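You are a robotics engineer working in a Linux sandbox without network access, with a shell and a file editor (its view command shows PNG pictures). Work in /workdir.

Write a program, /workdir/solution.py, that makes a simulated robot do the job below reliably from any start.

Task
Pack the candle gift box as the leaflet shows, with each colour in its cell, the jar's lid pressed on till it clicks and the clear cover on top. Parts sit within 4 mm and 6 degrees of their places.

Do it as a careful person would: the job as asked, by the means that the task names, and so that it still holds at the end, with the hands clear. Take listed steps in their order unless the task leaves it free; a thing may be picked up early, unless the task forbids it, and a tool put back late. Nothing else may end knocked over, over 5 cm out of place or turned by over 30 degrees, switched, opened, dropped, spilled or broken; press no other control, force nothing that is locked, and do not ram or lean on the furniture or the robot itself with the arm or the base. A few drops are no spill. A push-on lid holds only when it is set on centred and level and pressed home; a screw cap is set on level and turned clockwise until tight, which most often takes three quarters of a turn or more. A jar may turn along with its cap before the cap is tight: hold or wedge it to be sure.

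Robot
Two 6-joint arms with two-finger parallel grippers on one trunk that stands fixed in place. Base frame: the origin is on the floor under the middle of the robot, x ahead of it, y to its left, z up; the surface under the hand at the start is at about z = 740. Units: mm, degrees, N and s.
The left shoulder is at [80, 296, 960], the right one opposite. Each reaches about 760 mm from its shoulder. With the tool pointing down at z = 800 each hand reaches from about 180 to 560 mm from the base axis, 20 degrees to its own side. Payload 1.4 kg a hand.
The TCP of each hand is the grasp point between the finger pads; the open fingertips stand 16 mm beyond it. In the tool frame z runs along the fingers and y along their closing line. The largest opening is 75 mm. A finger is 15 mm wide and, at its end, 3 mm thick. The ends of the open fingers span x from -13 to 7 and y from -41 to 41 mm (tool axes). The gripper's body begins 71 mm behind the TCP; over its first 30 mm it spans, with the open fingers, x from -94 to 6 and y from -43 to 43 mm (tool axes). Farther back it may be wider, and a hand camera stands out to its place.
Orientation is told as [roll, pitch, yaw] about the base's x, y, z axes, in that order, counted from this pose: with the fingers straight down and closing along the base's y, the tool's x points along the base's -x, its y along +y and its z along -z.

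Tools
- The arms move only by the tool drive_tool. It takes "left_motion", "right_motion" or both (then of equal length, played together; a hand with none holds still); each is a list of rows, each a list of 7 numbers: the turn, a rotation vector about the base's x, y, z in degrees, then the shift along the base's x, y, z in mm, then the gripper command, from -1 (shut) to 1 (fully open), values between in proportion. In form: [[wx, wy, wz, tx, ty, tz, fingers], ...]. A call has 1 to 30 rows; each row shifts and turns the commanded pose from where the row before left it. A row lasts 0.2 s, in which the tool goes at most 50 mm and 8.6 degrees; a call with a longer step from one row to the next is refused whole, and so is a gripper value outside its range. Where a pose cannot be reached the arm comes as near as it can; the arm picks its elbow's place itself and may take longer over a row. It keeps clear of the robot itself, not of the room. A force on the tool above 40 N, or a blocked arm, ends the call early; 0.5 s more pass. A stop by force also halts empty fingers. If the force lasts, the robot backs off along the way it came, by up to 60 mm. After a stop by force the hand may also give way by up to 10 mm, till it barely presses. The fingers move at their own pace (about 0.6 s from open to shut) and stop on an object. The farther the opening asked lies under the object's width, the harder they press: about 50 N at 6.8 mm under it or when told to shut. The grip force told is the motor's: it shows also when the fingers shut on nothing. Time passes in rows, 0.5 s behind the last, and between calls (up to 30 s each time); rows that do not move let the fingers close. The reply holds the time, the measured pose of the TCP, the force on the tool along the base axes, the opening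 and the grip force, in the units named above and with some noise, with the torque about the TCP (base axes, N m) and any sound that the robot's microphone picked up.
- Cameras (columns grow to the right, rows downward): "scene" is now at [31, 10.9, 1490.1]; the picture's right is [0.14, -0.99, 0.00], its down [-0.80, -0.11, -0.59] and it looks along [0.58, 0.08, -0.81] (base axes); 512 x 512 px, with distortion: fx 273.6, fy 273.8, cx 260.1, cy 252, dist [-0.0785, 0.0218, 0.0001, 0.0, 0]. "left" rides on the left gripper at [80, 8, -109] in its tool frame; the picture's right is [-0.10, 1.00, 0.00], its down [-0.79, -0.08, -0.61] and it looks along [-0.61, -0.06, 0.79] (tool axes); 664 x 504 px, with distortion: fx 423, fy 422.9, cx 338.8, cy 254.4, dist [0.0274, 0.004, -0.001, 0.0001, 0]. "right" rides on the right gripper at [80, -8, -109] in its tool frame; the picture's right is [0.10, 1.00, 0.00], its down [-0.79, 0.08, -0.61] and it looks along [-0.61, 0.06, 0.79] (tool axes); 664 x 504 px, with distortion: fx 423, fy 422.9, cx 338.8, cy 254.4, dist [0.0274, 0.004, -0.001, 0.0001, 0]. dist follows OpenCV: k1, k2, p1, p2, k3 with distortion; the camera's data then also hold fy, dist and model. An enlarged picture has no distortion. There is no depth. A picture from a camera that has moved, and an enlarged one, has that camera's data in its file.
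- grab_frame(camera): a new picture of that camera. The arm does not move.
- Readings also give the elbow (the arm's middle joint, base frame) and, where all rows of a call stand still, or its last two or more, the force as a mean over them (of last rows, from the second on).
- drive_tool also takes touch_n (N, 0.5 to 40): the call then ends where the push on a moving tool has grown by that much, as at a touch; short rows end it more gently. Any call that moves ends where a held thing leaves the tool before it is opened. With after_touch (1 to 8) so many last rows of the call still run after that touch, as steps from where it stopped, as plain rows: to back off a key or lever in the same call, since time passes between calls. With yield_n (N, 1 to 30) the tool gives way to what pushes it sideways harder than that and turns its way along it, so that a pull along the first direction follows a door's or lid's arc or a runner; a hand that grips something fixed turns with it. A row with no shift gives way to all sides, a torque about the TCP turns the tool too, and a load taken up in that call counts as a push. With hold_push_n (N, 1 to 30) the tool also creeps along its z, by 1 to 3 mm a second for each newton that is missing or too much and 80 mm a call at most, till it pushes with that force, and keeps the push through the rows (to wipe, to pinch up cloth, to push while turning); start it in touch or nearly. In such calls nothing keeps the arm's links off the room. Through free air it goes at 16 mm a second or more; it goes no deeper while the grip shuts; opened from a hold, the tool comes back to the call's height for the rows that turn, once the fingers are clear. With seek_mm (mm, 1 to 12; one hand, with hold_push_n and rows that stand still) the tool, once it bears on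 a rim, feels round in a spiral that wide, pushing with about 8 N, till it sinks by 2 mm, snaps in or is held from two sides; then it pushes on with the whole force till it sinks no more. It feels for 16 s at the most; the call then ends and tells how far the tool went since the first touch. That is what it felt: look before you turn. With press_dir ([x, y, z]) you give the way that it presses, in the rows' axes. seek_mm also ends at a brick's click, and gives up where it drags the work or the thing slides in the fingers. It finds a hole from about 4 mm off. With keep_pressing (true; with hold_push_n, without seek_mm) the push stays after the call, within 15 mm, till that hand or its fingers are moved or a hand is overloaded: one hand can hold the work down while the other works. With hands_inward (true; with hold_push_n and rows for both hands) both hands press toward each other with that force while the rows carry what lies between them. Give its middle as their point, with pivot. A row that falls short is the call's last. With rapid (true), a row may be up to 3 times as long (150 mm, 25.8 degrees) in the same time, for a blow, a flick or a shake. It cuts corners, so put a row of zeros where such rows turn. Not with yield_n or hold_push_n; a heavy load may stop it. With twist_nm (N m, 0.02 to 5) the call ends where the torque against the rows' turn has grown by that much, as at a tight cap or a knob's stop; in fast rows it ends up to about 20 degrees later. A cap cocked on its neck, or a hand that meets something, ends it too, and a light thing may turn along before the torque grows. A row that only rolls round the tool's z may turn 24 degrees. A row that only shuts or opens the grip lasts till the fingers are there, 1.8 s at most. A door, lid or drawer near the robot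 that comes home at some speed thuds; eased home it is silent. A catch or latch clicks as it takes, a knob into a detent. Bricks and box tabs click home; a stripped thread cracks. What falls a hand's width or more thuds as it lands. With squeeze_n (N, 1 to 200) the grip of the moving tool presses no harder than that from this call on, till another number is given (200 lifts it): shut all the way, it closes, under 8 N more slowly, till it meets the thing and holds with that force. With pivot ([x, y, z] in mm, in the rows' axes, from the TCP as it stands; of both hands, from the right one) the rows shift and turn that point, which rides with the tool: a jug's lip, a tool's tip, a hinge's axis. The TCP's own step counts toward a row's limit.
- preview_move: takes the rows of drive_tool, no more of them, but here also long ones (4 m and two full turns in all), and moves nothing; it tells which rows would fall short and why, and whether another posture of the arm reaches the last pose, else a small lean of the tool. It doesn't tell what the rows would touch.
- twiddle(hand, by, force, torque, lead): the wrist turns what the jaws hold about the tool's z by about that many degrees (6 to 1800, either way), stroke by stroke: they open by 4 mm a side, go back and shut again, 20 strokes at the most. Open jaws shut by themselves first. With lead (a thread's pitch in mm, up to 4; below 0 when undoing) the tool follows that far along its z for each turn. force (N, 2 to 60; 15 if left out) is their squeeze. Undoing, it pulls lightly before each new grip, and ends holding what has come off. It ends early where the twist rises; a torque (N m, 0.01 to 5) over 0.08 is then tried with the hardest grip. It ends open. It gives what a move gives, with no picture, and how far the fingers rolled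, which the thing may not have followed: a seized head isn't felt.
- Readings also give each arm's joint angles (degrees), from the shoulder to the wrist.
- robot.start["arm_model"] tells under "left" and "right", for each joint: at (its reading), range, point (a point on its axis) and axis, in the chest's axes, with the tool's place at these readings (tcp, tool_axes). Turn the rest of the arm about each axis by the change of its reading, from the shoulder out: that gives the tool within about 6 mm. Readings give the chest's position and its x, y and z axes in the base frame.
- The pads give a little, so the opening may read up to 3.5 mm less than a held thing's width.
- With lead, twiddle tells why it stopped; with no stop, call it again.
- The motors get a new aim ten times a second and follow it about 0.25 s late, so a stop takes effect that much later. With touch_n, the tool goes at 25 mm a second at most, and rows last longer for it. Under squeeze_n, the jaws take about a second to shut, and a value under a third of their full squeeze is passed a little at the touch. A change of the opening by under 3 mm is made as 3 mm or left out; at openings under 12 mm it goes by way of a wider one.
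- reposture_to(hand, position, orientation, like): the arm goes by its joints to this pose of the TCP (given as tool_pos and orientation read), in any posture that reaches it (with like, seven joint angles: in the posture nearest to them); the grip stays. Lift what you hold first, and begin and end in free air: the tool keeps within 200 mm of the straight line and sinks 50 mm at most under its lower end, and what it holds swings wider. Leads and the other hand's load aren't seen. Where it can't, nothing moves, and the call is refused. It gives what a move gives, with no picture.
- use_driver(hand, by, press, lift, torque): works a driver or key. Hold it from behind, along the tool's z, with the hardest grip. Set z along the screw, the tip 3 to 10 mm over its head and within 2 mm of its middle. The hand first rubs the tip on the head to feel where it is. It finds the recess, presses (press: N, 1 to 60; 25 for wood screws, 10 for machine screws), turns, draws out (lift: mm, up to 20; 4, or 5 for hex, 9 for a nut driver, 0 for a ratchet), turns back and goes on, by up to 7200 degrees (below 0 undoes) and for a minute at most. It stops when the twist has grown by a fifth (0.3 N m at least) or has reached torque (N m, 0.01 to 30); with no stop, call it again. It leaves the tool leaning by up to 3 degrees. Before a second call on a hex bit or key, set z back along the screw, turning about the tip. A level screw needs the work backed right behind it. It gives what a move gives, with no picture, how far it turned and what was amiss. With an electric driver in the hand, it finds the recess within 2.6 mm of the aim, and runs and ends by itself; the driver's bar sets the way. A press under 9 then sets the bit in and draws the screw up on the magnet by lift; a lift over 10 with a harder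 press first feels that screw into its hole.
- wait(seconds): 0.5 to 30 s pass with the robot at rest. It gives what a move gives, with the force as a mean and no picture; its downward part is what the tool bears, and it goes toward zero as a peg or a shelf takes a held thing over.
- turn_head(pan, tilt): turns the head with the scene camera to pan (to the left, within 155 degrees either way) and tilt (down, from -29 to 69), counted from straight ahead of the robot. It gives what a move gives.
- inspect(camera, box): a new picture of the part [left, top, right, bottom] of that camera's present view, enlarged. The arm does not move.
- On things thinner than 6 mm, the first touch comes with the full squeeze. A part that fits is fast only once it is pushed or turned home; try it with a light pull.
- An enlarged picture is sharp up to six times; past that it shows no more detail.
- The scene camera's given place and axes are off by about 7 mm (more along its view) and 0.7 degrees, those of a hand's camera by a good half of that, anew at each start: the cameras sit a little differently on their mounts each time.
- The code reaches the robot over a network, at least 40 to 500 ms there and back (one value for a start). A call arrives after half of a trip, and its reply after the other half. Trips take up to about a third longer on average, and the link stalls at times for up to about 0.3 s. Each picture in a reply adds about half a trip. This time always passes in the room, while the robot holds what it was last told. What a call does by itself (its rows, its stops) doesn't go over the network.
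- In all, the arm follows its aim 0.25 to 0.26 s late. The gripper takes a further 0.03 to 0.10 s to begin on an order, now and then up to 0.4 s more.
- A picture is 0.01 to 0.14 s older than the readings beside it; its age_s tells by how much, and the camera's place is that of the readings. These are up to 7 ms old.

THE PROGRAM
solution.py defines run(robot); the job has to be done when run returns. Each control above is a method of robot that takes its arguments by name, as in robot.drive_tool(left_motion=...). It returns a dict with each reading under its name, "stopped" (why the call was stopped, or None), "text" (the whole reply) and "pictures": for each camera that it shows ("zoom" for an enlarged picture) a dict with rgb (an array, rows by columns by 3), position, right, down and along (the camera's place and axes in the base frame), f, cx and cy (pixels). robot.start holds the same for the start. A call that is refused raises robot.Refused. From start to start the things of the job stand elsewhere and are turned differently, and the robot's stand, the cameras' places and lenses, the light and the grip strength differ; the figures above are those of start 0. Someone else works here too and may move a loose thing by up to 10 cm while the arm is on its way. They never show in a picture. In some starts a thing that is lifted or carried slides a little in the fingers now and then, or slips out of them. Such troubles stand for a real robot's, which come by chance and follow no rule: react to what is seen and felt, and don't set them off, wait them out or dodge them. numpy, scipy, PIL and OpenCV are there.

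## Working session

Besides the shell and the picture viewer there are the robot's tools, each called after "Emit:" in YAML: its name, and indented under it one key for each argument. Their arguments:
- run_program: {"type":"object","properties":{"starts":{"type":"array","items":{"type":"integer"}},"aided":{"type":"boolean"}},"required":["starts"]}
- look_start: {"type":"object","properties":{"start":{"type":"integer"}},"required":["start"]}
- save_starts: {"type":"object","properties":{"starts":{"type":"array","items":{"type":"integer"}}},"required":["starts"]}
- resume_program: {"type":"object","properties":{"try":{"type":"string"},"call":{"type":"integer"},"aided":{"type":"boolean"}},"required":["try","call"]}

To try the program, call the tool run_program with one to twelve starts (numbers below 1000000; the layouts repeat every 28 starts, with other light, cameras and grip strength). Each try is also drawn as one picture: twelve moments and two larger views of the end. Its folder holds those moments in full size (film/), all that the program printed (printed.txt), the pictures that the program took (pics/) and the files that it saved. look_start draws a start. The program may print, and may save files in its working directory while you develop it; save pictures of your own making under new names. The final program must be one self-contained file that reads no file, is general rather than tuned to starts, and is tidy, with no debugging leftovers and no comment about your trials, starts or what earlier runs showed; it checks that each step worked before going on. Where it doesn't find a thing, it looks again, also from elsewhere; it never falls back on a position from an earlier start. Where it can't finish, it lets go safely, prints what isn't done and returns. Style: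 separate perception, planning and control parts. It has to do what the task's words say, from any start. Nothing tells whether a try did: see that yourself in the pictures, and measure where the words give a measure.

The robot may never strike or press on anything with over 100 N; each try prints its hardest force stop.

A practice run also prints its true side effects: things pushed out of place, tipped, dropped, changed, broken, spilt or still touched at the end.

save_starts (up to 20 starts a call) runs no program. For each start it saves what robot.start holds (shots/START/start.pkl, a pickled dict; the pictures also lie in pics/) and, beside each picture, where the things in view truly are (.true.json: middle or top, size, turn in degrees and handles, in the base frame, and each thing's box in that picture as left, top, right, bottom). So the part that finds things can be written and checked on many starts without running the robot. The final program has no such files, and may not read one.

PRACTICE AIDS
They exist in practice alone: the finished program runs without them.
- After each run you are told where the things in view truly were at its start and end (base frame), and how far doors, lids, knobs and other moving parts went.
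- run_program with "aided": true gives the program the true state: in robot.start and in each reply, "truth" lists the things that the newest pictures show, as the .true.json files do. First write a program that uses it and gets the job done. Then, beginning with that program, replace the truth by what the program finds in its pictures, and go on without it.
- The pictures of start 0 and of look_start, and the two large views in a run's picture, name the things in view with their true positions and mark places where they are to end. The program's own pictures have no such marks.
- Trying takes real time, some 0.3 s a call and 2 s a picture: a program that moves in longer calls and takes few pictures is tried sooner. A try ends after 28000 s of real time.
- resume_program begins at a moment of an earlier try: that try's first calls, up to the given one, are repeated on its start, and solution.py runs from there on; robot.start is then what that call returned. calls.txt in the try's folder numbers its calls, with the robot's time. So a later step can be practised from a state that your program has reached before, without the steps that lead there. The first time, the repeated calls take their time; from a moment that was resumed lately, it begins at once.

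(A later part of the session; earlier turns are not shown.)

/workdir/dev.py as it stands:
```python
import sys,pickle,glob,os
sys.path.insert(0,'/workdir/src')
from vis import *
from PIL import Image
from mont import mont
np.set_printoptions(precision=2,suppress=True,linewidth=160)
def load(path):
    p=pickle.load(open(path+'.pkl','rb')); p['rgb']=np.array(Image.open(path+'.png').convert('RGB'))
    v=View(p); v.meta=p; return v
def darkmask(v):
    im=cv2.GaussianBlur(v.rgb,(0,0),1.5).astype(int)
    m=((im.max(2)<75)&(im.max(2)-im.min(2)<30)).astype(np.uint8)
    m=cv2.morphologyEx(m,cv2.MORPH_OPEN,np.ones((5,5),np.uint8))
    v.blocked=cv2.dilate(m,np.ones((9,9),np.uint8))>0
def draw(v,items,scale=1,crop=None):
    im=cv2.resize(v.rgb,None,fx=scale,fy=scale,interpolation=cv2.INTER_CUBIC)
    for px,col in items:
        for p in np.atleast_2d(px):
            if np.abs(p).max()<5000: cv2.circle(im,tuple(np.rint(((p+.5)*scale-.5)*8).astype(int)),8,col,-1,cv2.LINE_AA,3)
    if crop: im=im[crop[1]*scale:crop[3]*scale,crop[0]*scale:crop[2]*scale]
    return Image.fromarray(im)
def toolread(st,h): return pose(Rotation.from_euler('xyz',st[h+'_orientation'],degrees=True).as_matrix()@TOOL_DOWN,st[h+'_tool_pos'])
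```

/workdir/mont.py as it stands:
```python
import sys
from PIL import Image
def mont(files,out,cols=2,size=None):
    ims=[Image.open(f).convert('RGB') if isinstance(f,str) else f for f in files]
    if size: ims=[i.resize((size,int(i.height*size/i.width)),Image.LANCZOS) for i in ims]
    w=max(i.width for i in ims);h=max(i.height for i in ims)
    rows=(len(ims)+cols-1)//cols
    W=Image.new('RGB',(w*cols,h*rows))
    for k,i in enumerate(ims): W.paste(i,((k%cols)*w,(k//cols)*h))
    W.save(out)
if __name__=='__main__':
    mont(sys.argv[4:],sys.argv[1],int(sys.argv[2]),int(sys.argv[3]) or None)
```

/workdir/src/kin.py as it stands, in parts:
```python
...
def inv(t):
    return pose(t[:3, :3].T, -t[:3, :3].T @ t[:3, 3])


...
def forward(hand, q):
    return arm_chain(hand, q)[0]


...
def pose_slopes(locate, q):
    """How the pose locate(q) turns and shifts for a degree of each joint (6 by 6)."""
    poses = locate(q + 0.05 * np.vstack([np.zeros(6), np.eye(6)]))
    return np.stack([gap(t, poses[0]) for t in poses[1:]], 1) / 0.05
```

```bash
cd /workdir/runs/009_start0 && cut -c1-260 printed.txt | head -100; ls | grep png | tr '\n' ' '
```

```text
3.3 transit room 17.1 lack -32.0 ok True miss [-0.52  0.21  0.3   0.21 -0.99 -1.  ] F [-0.6 -0.2  0.4] w 74.9 0.1 None
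5.6 transit room 17.1 lack -32.0 ok True miss [ 0.18  0.19 -0.02 -0.71 -0.18  0.2 ] F [ 0.7 -0.3  0.3] w 74.9 0.1 None
mount True
11.2 transit room 43.6 lack -31.1 ok True miss [ 0.29 -0.49  0.07 -0.48  1.42  1.6 ] F [ 0.7  0.9 -0.6] w 74.9 0.1 None
   learn v002_r_cal True score 285 share 0.83 surprise 2.3 corr [ -3.78   3.75   0.51   2.15 -13.68  -1.64]
15.3 transit room 47.2 lack -23.2 ok True miss [-0.08  0.24 -0.03 -0.01 -0.5  -1.93] F [ 0.2 -0.6 -0.3] w 74.9 0.1 None
   learn v003_r_cal True score 314 share 0.68 surprise 2.5 corr [ 0.25 -0.17  0.12  0.58 -0.4  -1.71]
20.4 transit room 48.8 lack -12.8 ok True miss [ 0.11 -0.37 -0.16  0.21  0.55  3.12] F [-0.1  1.7 -1.2] w 74.9 0.1 None
   learn v004_r_cal True score 314 share 0.68 surprise 4.8 corr [-0.09 -0.02 -0.16  0.13  0.23 -2.55]
GRASP white jar candle 60.0 (0, -90, -70)
26.9 transit room 16.3 lack -1.6 ok True miss [-0.04 -0.32  0.02  0.83 -0.27 -1.1 ] F [ 0.4 -0.1 -0.5] w 74.9 0.1 None
   learn v005_r_jarhover False score 0 share 0.00 surprise 0.0 corr [0. 0. 0. 0. 0. 0.]
30.0   settle True miss [-0.13  0.1   0.04  0.29 -0.07 -1.62] F [-1.3  0.   0.2] w 74.9 0.0 None
33.9   settle True miss [-0.14  0.06  0.04 -0.17 -0.79 -0.67] F [-1.7 -1.1  0.9] w 74.9 0.1 None
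37.6 gripped miss [-0.14 -0.21 -0.06  0.85 -0.69 -0.96] F [0.4 0.5 0.2] w 45.6 24.5 None
40.6 lifted miss [ 0.35 -0.64 -0.03  3.95  0.95  4.01] F [-0.4 -0.3 -1.3] w 45.6 24.3 None
[('white jar candle', [400.0, -196.0, 818.0], -4.0, 1)]
45.4 transit room 14.1 lack -2.2 ok True miss [ 0.35 -0.46 -0.22  2.19 -0.01  4.83] F [-3.8 -1.8 -2.2] w 45.6 24.0 None
   learn v011_r_jarover True score 166 share 0.60 surprise 1.8 corr [-0.05  0.04 -0.09 -1.38 -0.3  -1.82]
49.8   settle True miss [ 0.14 -0.19 -0.33  0.38  0.07  0.76] F [-6.1 -3.6 -1.3] w 45.6 24.8 None
   learn v012_r_jarover2 True score 161 share 0.65 surprise 3.8 corr [-0.1  -0.06 -0.15  0.88 -1.03  0.62]
60.2   settle False miss [ 0.51 -0.81  0.09  4.11  2.39  6.76] F [ 5.2  3.2 -1. ] w 45.6 24.3 None
61.9 z6 miss [-0.01  0.05  0.1   0.66 -0.04 -1.55] F [ 3.2  2.  -0.8] w 45.6 23.8 None
63.7 z0 miss [ 0.13 -0.18 -0.11  1.58  1.16 -0.94] F [-2.7 -1.2 -0.7] w 45.6 23.9 None
   learn v014_r_jardown True score 142 share 0.65 surprise 0.6 corr [ 0.02 -0.09 -0.02  0.61  0.06 -0.12]
65.6 open miss [-0.1   0.23 -0.17 -0.54 -0.23 -1.28] F [3.9 4.  0.8] w 53.8 0.0 None
   learn v016_r_jarafter True score 177 share 0.65 surprise 1.5 corr [-0.07  0.04 -0.18  0.25 -0.49 -0.78]
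[('white jar candle', [481.0, 12.0, 778.0], 16.0, 0), ('shallow pink gift box', [483.0, 15.0, 768.0], -90.0, 0)]
GRASP wooden jar lid 55.547979436179496 (15, -50, 20)
75.5 transit room 59.7 lack -1.0 ok True miss [-0.35 -0.09  0.43  3.45 -2.53 -1.63] F [-2.9  0.1 -0.2] w 74.9 0.1 None
   learn v017_r_lidhover False score 0 share 0.00 surprise 0.0 corr [0. 0. 0. 0. 0. 0.]
80.2   settle True miss [-0.07 -0.48  0.15  0.   -0.11  0.76] F [ 2.9 -0.5 -0.2] w 74.9 0.0 None
84.2   settle True miss [-0.11 -0.22  0.2  -0.36  0.4  -0.94] F [-0.3 -0.3 -0.3] w 74.9 0.0 None
87.9 gripped miss [-0.04 -0.21  0.2  -0.38  0.33 -1.15] F [-0.2 -0.6  0.2] w 44.5 21.3 None
90.9 lifted miss [ 0.19  0.62 -0.17 -0.35  0.73 -3.54] F [-2.  -0.9 -0.1] w 44.5 21.9 None
[('wooden jar lid', [442.0, -357.0, 809.0], 91.0, 1)]
96.6 transit room 15.2 lack -1.2 ok True miss [ 0.14 -0.58 -0.2   1.4  -1.84  2.02] F [ 0.4 -1.1 -0.7] w 44.5 21.3 None
   learn v023_r_lidover True score 190 share 0.65 surprise 4.1 corr [-0.02  0.1   0.41 -1.7   1.12 -1.21]
107.6   settle False miss [-0.43  0.73 -0.27 -0.62 -0.12 -1.35] F [1.4 2.3 0.3] w 44.5 21.5 None
   learn v024_r_lidover2 True score 195 share 0.73 surprise 0.4 corr [ 0.01 -0.08 -0.03  0.5  -0.08 -0.18]
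110.1   settle True miss [-0.35  0.56 -0.23 -0.37  0.68 -0.16] F [ 4.1  3.  -0.1] w 44.5 21.6 None
111.8 z3 miss [-0.22  0.27 -0.02 -0.54 -0.75 -4.36] F [2.6 1.3 0. ] w 44.5 21.7 None
113.6 z0 miss [-0.69  0.67 -0.03 -2.4  -2.03 -6.26] F [-4.8 -3.6  0.8] w 44.5 21.8 None
   learn v026_r_liddown True score 191 share 0.72 surprise 3.4 corr [-0.1   0.03 -0.   -0.19 -0.65  0.69]
115.4 open miss [-0.4   0.45  0.01 -1.54 -0.61 -7.15] F [-1.8 -0.9  0. ] w 54.6 0.1 None
   learn v028_r_lidafter True score 203 share 0.70 surprise 1.5 corr [-0.04  0.05  0.19 -0.7   0.43 -0.48]
[('wooden jar lid', [486.0, 15.0, 807.0], 162.0, 12), ('shallow pink gift box', [483.0, 15.0, 768.0], -90.0, 0)]
GRASP wooden jar lid 56.0 (20, -20, -20)
124.4 transit room 21.7 lack -0.1 ok True miss [ 0.02 -0.32  0.07  0.35  1.36  1.52] F [-0.4 -1.  -1.1] w 0.0 35.3 None
   learn v030_r_press True score 231 share 0.77 surprise 0.6 corr [ 0.   -0.02 -0.05  0.37 -0.07 -0.75]
131.3   settle True miss [ 0.41 -0.68  0.28 -0.71  0.09 -1.19] F [ 0.3 -0.2 -0.7] w 0.0 34.9 None
132.7 touch miss [ 0.55 -0.85  0.26  0.12  0.8  -5.39] F [-4.7 -2.9 -1. ] w 0.0 35.0 stopped in row 3 (right hand): the force on the tool changed by as much as was asked; the commanded pose now lies on the row's line, as far along as the tool got stopped in ro
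clock: 132.7
left_tool_pos: [249.5, 431.0, 960.5]
left_orientation: [0.4, 0.0, -0.1]
left_contact_force: [-0.6, -1.1, -0.3]
left_wrist_torque: [-0.02, 0.01, -0.01]
left_grip_width: 74.9
left_gripper_force: 0.1
left_joint angles: [-29.1, -1.0, 0.0, 110.0, 70.8, 90.3, -29.2]
left_elbow: [74.0, 308.0, 1224.2]
right_tool_pos: [481.6, 29.6, 842.6]
right_orientation: [4.5, -21.3, -22.3]
right_contact_force: [-4.7, -2.9, -1.0]
right_wrist_torque: [0.04, -0.05, 0.02]
right_grip_width: 0.0
right_gripper_force: 35.0
right_joint angles: [39.2, 58.1, 0.0, 49.1, 58.2, 106.3, 58.5]
right_elbow: [248.8, -145.9, 1100.3]
right joints allow a turn about the tool's z of: [50.0, -180.0]
chest position: [-0.1, -0.1, 960.0]
chest axes: [[1.0, 0.0, 0.0], [0.0, 1.0, 0.0], [0.0, 0.0, 1.0]]
head pan, tilt: [8.0, 54.1]
stopped in row 3 (right hand): the force on the tool changed by as much as was asked; the commanded pose now lies on the row's line, as far along as the tool got
133.8 still miss [ 0.55 -0.86  0.27 -0.27  1.18 -5.6 ] F [-2.  -1.6 -1.4] w 0.0 35.5 None
137.6 push10 miss [-0.41  0.41  0.2  -2.73 -1.22 -2.4 ] F [ 1.6  2.7 10.8] w 0.0 34.7 None
[('white jar candle', [484.0, 14.0, 778.0], 17.0, 1), ('wooden jar lid', [487.0, 16.0, 807.0], 162.0, 11), ('shallow pink gift box', [483.0, 15.0, 768.0], -90.0, 0)]
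141.7 push18 miss [ -2.49   3.51   0.53 -16.52 -11.9   43.85] F [ 0.2 -0.6  8.4] w 0.0 34.9 None
[('white jar candle', [451.0, -32.0, 777.0], 114.0, 90), ('wooden jar lid', [495.0, 17.0, 762.0], 171.0, 0), ('shallow pink gift box', [483.0, 15.0, 768.0], -90.0, 0)]
145.8 push26 miss [ -2.55   4.07  -0.54 -19.27 -14.23  48.8 ] F [-8.4 -5.6 24.5] w 0.0 35.1 None
[('white jar candle', [452.0, -32.0, 777.0], 114.0, 90), ('wooden jar lid', [499.0, 19.0, 762.0], 172.0, 2), ('shallow pink gift box', [484.0, 16.0, 768.0], -90.0, 0)]
clock: 145.8
left_tool_pos: [249.5, 431.0, 960.5]
left_orientation: [0.4, 0.0, -0.1]
left_contact_force: [0.1, 0.2, -0.4]
left_mean force: [-0.07, 0.09, 0.02]
left_wrist_torque: [-0.03, -0.01, -0.01]
left_grip_width: 74.9
left_gripper_force: 0.0
left_joint angles: [-29.1, -1.0, 0.0, 110.0, 70.8, 90.3, -29.2]
left_elbow: [74.0, 308.0, 1224.2]
right_tool_pos: [501.4, 44.8, 790.4]
right_orientation: [9.6, -24.7, -23.6]
right_contact_force: [-8.4, -5.6, 24.5]
right_mean force: [-5.73, -3.25, 18.81]
right_wrist_torque: [-0.26, 0.34, 0.01]
right_grip_width: 0.0
right_gripper_force: 35.1
right_joint angles: [39.3, 61.1, 0.0, 56.5, 41.8, 106.8, 57.6]
right_elbow: [254.0, -140.9, 1087.0]
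film.png v000_s_all.png v001_r_mount.png v002_r_cal.png v003_r_cal.png v004_r_cal.png v005_r_jarhover.png v006_rz_jarhover.png v007_r_jaratgrip.png v008_r_jargripped.png v009_r_jarlifted.png v010_rz_jarlifted.png v011_r_jarover.png v012_r_jarover2.png v013_sz_jarover2.png v014_r_jardown.png v015_r_jaropen.png v016_r_jarafter.png v017_r_lidhover.png v018_rz_lidhover.png v019_r_lidatgrip.png v020_r_lidgripped.png v021_r_lidlifted.png v022_rz_lidlifted.png v023_r_lidover.png v024_r_lidover2.png v025_sz_lidover2.png v026_r_liddown.png v027_r_lidopen.png v028_r_lidafter.png v029_sz_lidon.png v030_r_press.png v031_r_push.png v032_r_push.png v033_r_push.png v034_r_pressed.png v035_rz_pressed.png v036_r_tulhover.png v037_rz_tulhover.png v038_r_tulatgrip.png v039_r_tulgripped.png v040_r_tullifted.png v041_rz_tullifted.png v042_r_tulover.png v043_r_tulover2.png v044_sz_tulover2.png v045_r_tuldown.png v046_r_tulopen.png v047_r_tulafter.png v048_r_tulhover.png v049_rz_tulhover.png v050_r_tulatgrip.png v051_r_tulgripped.png v052_r_tullifted.png v053_rz_tullifted.png v054_r_tulover.png v055_r_tulover2.png v056_sz_tulover2.png 
```

View /workdir/runs/009_start0/film.png

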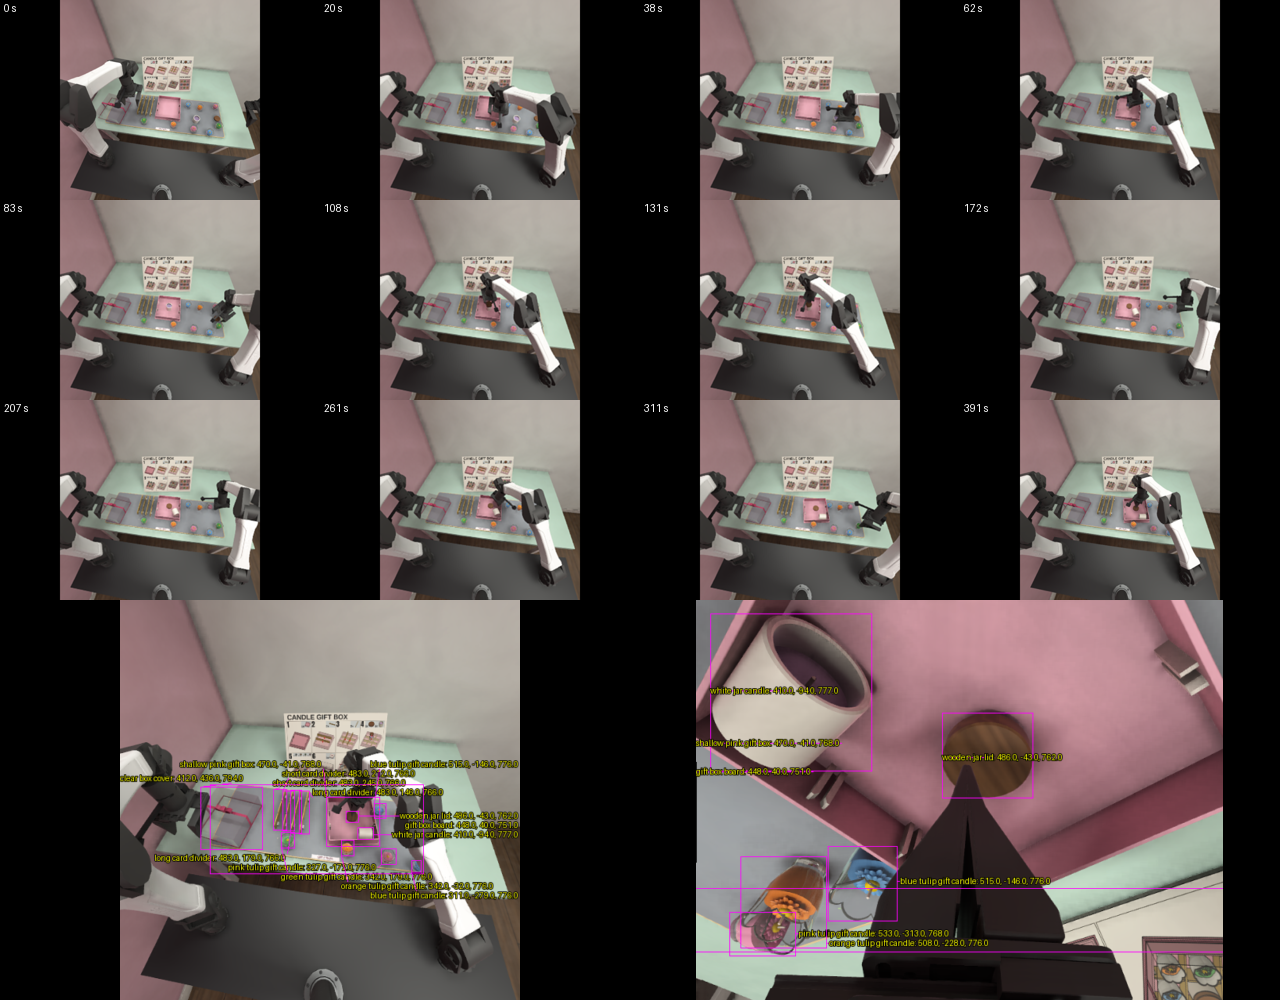

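```bash
cd /workdir/runs/009_start0 && cut -c1-230 printed.txt | sed -n 101,135p; python3 ../../mont.py /tmp/m1.png 4 450 v005_r_jarhover.png v008_r_jargripped.png v012_r_jarover2.png v016_r_jarafter.png v017_r_lidhover.png v020_r_lidgripped.png v022_rz_lidlifted.png v024_r_lidover2.png v028_r_lidafter.png v031_r_push.png v032_r_push.png v035_rz_pressed.png v036_r_tulhover.png v037_rz_tulhover.png v038_r_tulatgrip.png v049_rz_tulhover.png
```

```text
right joints allow a turn about the tool's z of: [50.0, -180.0]
chest position: [-0.6, -0.2, 960.0]
chest axes: [[1.0, 0.0, 0.0005], [0.0, 1.0, 0.0001], [-0.0005, -0.0001, 1.0]]
head pan, tilt: [8.0, 54.1]
147.5 still miss [ -2.81   4.33  -0.58 -20.49 -15.26  48.65] F [-7.7 -5.2 24.5] w 0.0 34.9 None
148.9 up10 miss [ -2.96   4.57  -0.59 -21.54 -15.82  47.84] F [-6.2 -2.7 21.3] w 0.0 35.5 None
150.2 up10 miss [ -3.08   4.83  -0.59 -22.47 -16.33  46.74] F [-2.  -0.4 18.6] w 0.0 35.1 None
151.6 up10 miss [ -3.16   4.89  -0.53 -23.05 -16.16  45.88] F [-0.8  0.6 15.1] w 0.0 35.2 None
153.1 up40 miss [ -3.33   4.93  -0.11 -22.79 -16.28  42.48] F [1.8 0.7 6.1] w 0.0 35.1 None
   learn v034_r_pressed True score 120 share 0.53 surprise 6.9 corr [-0.21 -0.17 -0.18  1.22 -1.67  1.78]
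GRASP pink tulip gift candle 56.0 (20, -100, 50)
161.8 transit room 21.2 lack 1.1 ok True miss [-2.31 -2.99 -0.17 29.15 27.6  37.81] F [ 1.6 -0.8 -1.6] w 74.9 0.0 None
   learn v036_r_tulhover False score 0 share 0.00 surprise 0.0 corr [0. 0. 0. 0. 0. 0.]
180.9   settle False miss [-0.47 -3.93 -0.36 31.68  0.49 29.36] F [ 1.2 -0.8 -0.7] w 74.9 0.0 None
200.0   settle False miss [-0.39 -4.06 -0.31 27.08 -0.   23.83] F [ 2.7  0.  -0.8] w 74.9 0.1 None
207.0 gripped miss [-0.32 -3.78 -0.42 26.29 -0.28 24.64] F [ 1.8 -0.2 -0.2] w 0.0 0.0 None
210.4 lifted miss [-0.34 -3.97  0.05 29.37  0.24 18.51] F [-2.  -0.1 -0.1] w 0.0 0.1 None
[('pink tulip gift candle', [533.0, -313.0, 768.0], 158.0, 84), ('pink tulip gift candle', [327.0, -172.0, 776.0], 146.0, 0)]
219.1 transit room 20.9 lack -1.0 ok True miss [ 4.19  0.81  0.89 49.31 -3.84 14.5 ] F [-1.3 -0.7  1.6] w 0.0 0.2 None
   learn v042_r_tulover True score 163 share 0.69 surprise 7.7 corr [ 0.07  0.08  0.14 -0.79 -0.06  2.04]
241.2   settle False miss [ 2.21 -3.84 -1.2  56.32  5.9  33.26] F [-2.1  2.4  3.6] w 0.0 0.1 None
   learn v043_r_tulover2 False score 55 share 0.33 surprise 22.1 corr [0. 0. 0. 0. 0. 0.]
264.4   settle False miss [ 2.37 -5.08 -0.94 53.44  9.61 34.92] F [2.1 4.8 8. ] w 0.0 0.0 None
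269.0 z6 miss [ 2.98 -6.31 -0.75 52.2  10.08 22.95] F [-0.7  4.3 14.4] w 0.0 0.0 None
273.4 z0 miss [ 2.68 -5.79 -0.68 51.69 10.47 17.48] F [ 0.9  4.  16. ] w 0.0 0.1 None
   learn v045_r_tuldown False score 9 share 0.07 surprise 0.3 corr [0. 0. 0. 0. 0. 0.]
275.4 open miss [ 2.   -6.22 -0.34 54.77  6.62 17.29] F [-3.2  4.2 15. ] w 51.1 0.0 None
   learn v047_r_tulafter False score 2 share 0.03 surprise 0.2 corr [0. 0. 0. 0. 0. 0.]
[('pink tulip gift candle', [533.0, -313.0, 768.0], 158.0, 84), ('pink tulip gift candle', [327.0, -172.0, 776.0], 146.0, 0), ('shallow pink gift box', [480.0, -31.0, 768.0], -92.0, 0)]
GRASP green tulip gift candle 60.0 (0, -120, -40)
289.0 transit room 14.8 lack 0.0 ok True miss [  2.63 -17.39  -1.35   3.75  13.17   4.  ] F [-2.5  1.1 -0.1] w 74.9 0.0 None
   learn v048_r_tulhover False score 0 share 0.00 surprise 0.0 corr [0. 0. 0. 0. 0. 0.]
310.7   settle False miss [ -1.5  -10.86  -1.47  -1.25   5.09 -12.89] F [-3.7  1.1 -0.4] w 74.9 0.0 None
332.9   settle False miss [ -1.87  -6.94  -0.59  -7.55   3.47 -20.57] F [-2.9  0.7  0.6] w 74.9 0.1 None
338.3 gripped miss [ -1.7   -7.59  -0.6   -6.28   4.33 -19.25] F [-3.1  1.5 -0.3] w 0.0 38.6 None
```

View /tmp/m1.png

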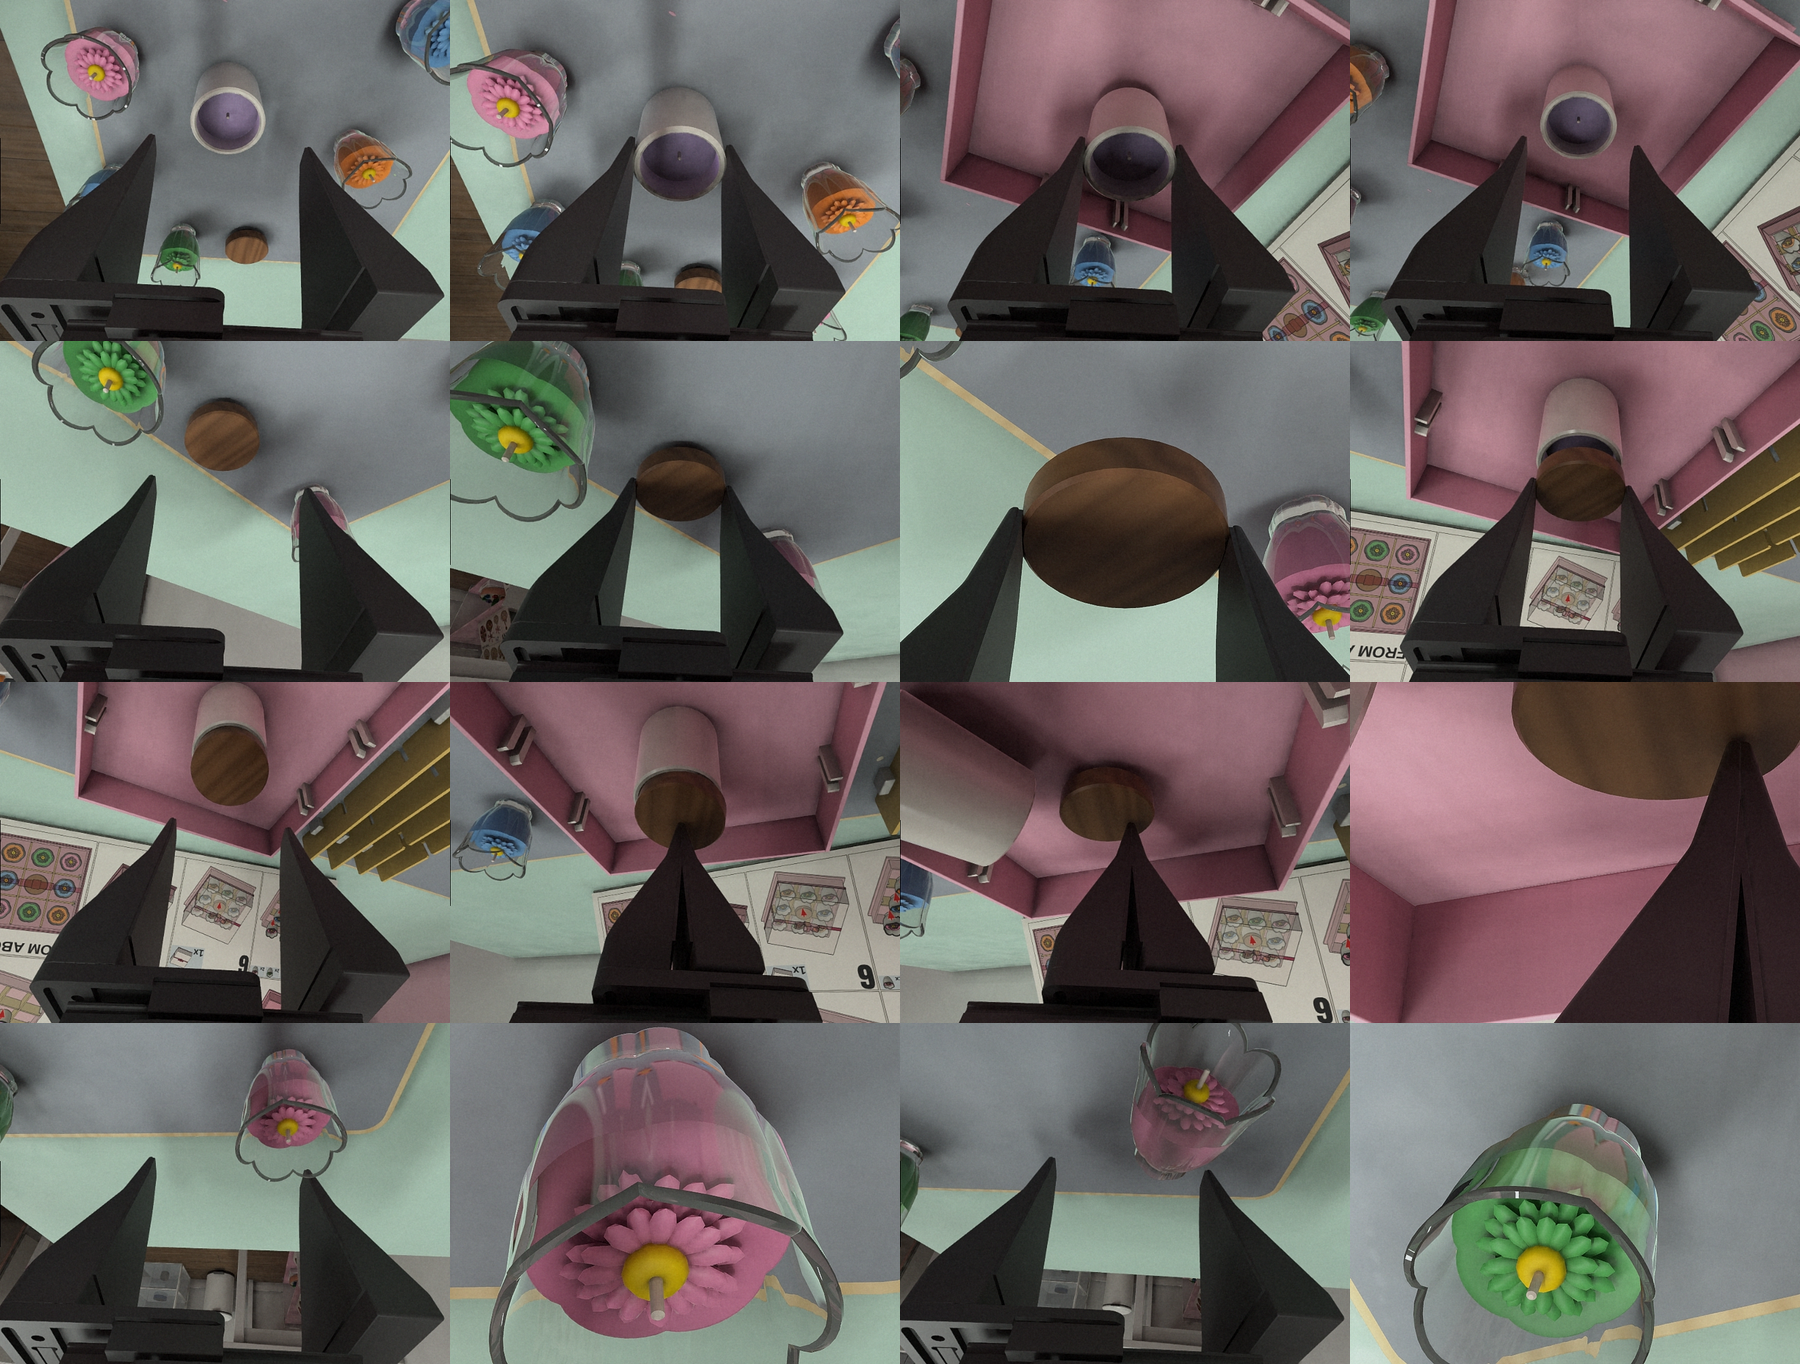

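```bash
cd /workdir
cat src/p3.py; python3 - <<'EOF'
import pickle
L=pickle.load(open('/workdir/runs/006_start5/log.pkl','rb'))
print(type(L),len(L)); print(L[0])
EOF
head -20 runs/009_start0/calls.txt | cut -c1-200
```

```text
from probelib import *
import time
def run(robot):
    p=P(robot); L='left'; t0=time.time()
    p.go(L,pose(tool_rot(-40,10),(440,150,880)),still=2)
    q0=inverse(L,p.cmd[L])[0]; log=[]
    def to(qs,tag):
        rows=[];c=p.cmd[L]
        for q in qs:
            T=forward(L,q); g=gap(T,c); n=int(np.ceil(max(norm(g[:3])/8.4,norm(g[3:])/49,.1))); rows+=[g/n]*n; c=T
        p.rows(L,rows,quiet=True)
        log.append((tag,qs[-1].copy(),inverse(L,p.T(L))[0],p.q(L),p.st['clock'],p.st[L+'_contact_force']))
    x=0
    for d in [.15]*16+[-.15]*32+[.15]*16:
        x+=d; to([q0+x],'tri')
    rng=np.random.default_rng(0)
    for k in range(14):
        q=q0+rng.uniform(-1.6,1.6,6); to([q],'jump'); to([q],'still')
    for k in range(10):
        q=q0+rng.uniform(-1.6,1.6,6); qa=log[-1][1]; to(list(np.linspace(qa,q,9)[1:]),'slow')
    for k in range(10):
        q=q0+rng.uniform(-1.6,1.6,6); to([q],'jump')
        to([q+a*(-1)**i*np.array([1,1,1,1,1,1.]) for i,a in enumerate(np.linspace(1.2,0,12))],'dither')
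    pickle.dump(log,open('log.pkl','wb')); print(time.time()-t0)
<class 'list'> 122
('tri', array([ 22.3119487 ,  33.26540753,  83.79037701,  53.86592352,
        87.10081368, -17.43386584]), array([ 22.32213846,  32.57411193,  84.54165464,  54.12966968,
        87.49879138, -17.0704554 ]), array([ 22.4,  32.7,  84.5,  54.2,  87.6, -17.1]), 3.3, [-5.0, 2.0, -0.4])
1 3.3 s drive_tool
2 5.6 s drive_tool
3 5.9 s grab_frame
4 6.2 s grab_frame
5 11.2 s drive_tool
6 11.5 s grab_frame
7 15.3 s drive_tool
8 15.5 s grab_frame
9 20.4 s drive_tool
10 20.7 s grab_frame
11 22.3 s drive_tool
12 26.9 s drive_tool
13 27.1 s grab_frame
14 27.5 s inspect
15 30.0 s drive_tool
16 32.4 s drive_tool
17 33.9 s drive_tool
18 34.2 s grab_frame
19 37.6 s drive_tool
20 37.9 s grab_frame
```

```bash
cd /workdir && python3 - <<'EOF'
from dev import *
L=pickle.load(open('/workdir/runs/006_start5/log.pkl','rb'))
A=[];b=[]
for tag,aim,q,_,t,F in L:
    J=pose_slopes(lambda a:forward('left',a),q); J=np.vstack([J[:3],J[3:]*180/np.pi/1000]) # rad/rad, m/rad
    M=np.linalg.inv(J.T)[3:]*np.radians(aim-q)
    A.append(np.hstack([-M,np.eye(3)])); b.append(F)
A=np.vstack(A);b=np.concatenate(b)
x,res,_,sv=np.linalg.lstsq(A,b,rcond=None); print(x,np.std(A@x-b)); print(np.sqrt(np.diag(np.linalg.inv(A.T@A)))*np.std(A@x-b))
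for tag in ('tri','jump','still','slow','dither'):
    E=np.array([q-aim for tg,aim,q,*_ in L if tg==tag]); print(tag,E.mean(0),E.std(0))
print(np.array([np.r_[(aim-L[0][1])[1]+.15,(q-L[0][1]+.15)] for tg,aim,q,*_ in L if tg=='tri']))
EOF
```

```text
[17.48 25.86 19.89 -6.13 20.33  7.19 -0.19  0.19  0.02] 0.9448338522031284
[ 9.88  1.3   1.15  2.1  33.02  4.77  0.09  0.09  0.09]
tri [-0.01  0.26  0.19  0.01  0.02 -0.01] [0.34 1.02 0.6  0.55 0.54 0.5 ]
jump [-0.05  0.14  0.06  0.19  0.01 -0.08] [0.28 1.02 0.81 0.71 0.61 0.68]
still [-0.14  0.06 -0.02  0.19 -0.11 -0.12] [0.22 0.85 0.84 0.56 0.45 0.47]
slow [-0.02 -0.04  0.15  0.03  0.03  0.01] [0.33 0.79 0.6  0.56 0.58 0.58]
dither [0.05 0.24 0.27 0.08 0.17 0.01] [0.08 0.74 0.35 0.18 0.17 0.25]
[[ 0.15  0.16 -0.54  0.9   0.41  0.55  0.51]
 [ 0.3   0.24 -0.51  0.86  0.39  0.66  0.6 ]
 [ 0.45  0.34 -0.43  0.78  0.49  0.68  0.59]
 [ 0.6   0.46 -0.03  0.83  0.45  0.71  0.59]
 [ 0.75  0.48 -0.03  0.88  0.4   0.71  0.61]
 [ 0.9   0.65  0.11  0.66  0.58  0.74  0.58]
 [ 1.05  0.69  0.09  0.71  0.54  0.74  0.61]
 [ 1.2   0.92 -0.04  0.97  0.38  0.84  0.65]
 [ 1.35  0.9  -0.06  1.    0.49  0.8   0.82]
 [ 1.5   1.09  0.14  1.11  0.78  0.88  0.79]
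 [ 1.65  1.2   0.19  1.32  0.77  1.1   1.08]
 [ 1.8   1.48  0.38  1.25  1.06  1.13  1.14]
 [ 1.95  1.48  0.79  1.3   1.58  1.33  1.31]
 [ 2.1   1.71  1.3   1.3   2.12  1.34  1.42]
 [ 2.25  1.89  1.21  2.29  1.94  1.35  1.48]
 [ 2.4   2.04  1.31  2.27  1.99  1.62  1.83]
 [ 2.25  2.05  1.5   2.13  2.13  1.67  1.83]
 [ 2.1   1.98  1.54  2.07  2.18  1.58  1.86]
 [ 1.95  1.93  1.47  2.17  2.05  1.55  1.82]
 [ 1.8   1.84  1.5   2.1   2.1   1.55  1.82]
 [ 1.65  1.73  1.54  2.    2.18  1.45  1.81]
 [ 1.5   1.74  1.46  2.1   2.03  1.52  1.83]
 [ 1.35  1.71  1.46  2.13  1.68  1.53  1.81]
 [ 1.2   1.61  1.45  2.1   1.63  1.51  1.81]
 [ 1.05  1.32  1.53  1.93  1.44  1.39  1.42]
 [ 0.9   1.14  1.38  2.08  1.36  1.36  1.34]
 [ 0.75  1.09  1.42  1.79  1.01  1.26  1.11]
 [ 0.6   0.86  1.37  1.37  0.85  1.26  0.89]
 [ 0.45  0.83  1.46  0.88  0.93  1.28  0.98]
 [ 0.3   0.61  1.41  0.89  0.78  0.87  0.66]
 [ 0.15  0.42  1.35  0.97  0.48  0.78  0.68]
 [ 0.    0.29  1.23  0.88  0.34  0.54  0.47]
 [-0.15  0.19  1.22  0.81  0.36  0.39  0.27]
 [-0.3   0.15  1.22  0.55  0.32  0.4   0.25]
 [-0.45 -0.08  1.19  0.45  0.13  0.05  0.04]
 [-0.6  -0.14  0.8   0.45 -0.17 -0.07  0.  ]
 [-0.75 -0.28  0.81  0.18 -0.13 -0.09 -0.32]
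 [-0.9  -0.68  0.47  0.16 -0.29 -0.38 -0.39]
 [-1.05 -0.75  0.38  0.11 -0.52 -0.55 -0.64]
 [-1.2  -0.83  0.19  0.13 -0.78 -0.52 -0.79]
 [-1.35 -1.11  0.23 -0.68 -0.74 -0.88 -0.83]
 [-1.5  -1.19  0.14 -0.83 -0.7  -0.9  -1.09]
 [-1.65 -1.22 -0.03 -1.09 -0.81 -0.88 -1.08]
 [-1.8  -1.4  -0.11 -1.2  -1.   -0.99 -1.42]
 [-1.95 -1.57 -0.8  -1.19 -1.61 -1.24 -1.4 ]
 [-2.1  -1.69 -0.7  -2.24 -1.44 -1.43 -1.44]
 [-2.25 -1.79 -0.73 -2.25 -1.46 -1.6  -1.63]
 [-2.4  -2.14 -0.79 -2.22 -1.74 -1.92 -1.94]
 [-2.25 -2.07 -0.82 -2.27 -1.75 -1.96 -1.96]
 [-2.1  -2.05 -0.93 -2.05 -2.09 -1.93 -1.93]
 [-1.95 -1.95 -0.95 -1.98 -2.13 -1.93 -1.92]
 [-1.8  -1.83 -0.87 -2.12 -1.99 -1.89 -1.92]
 [-1.65 -1.83 -0.89 -2.09 -1.99 -1.91 -2.01]
 [-1.5  -1.79 -0.88 -2.08 -1.91 -1.87 -1.99]
 [-1.35 -1.82 -0.89 -2.06 -1.83 -1.84 -2.02]
 [-1.2  -1.64 -0.84 -1.73 -1.86 -1.64 -1.78]
 [-1.05 -1.56 -0.87 -1.56 -1.82 -1.56 -1.72]
 [-0.9  -1.48 -0.85 -1.32 -1.73 -1.6  -1.57]
 [-0.75 -1.23 -0.85 -1.34 -1.5  -1.3  -1.54]
 [-0.6  -1.21 -0.84 -1.19 -1.54 -1.32 -1.34]
 [-0.45 -0.89 -0.87 -1.09 -1.34 -1.19 -1.25]
 [-0.3  -0.62 -0.79 -0.86 -1.12 -0.9  -0.83]
 [-0.15 -0.37 -0.81 -0.78 -1.12 -0.76 -0.78]
 [ 0.   -0.39 -0.81 -0.49 -0.78 -0.73 -0.65]]
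```

```bash
cd /workdir && python3 mont.py /tmp/m1.png 3 600 runs/002_start3/leaf_b.png runs/002_start3/leaf_c.png runs/002_start3/leaf_d.png && python3 - <<'EOF'
from PIL import Image
from mont import mont
mont([Image.open(f'/workdir/shots/{s}/pics/000_scene.png').crop((30,90,512,420)) for s in range(20)],'/tmp/m2.png',4)
EOF
```

```text
(no output)
```

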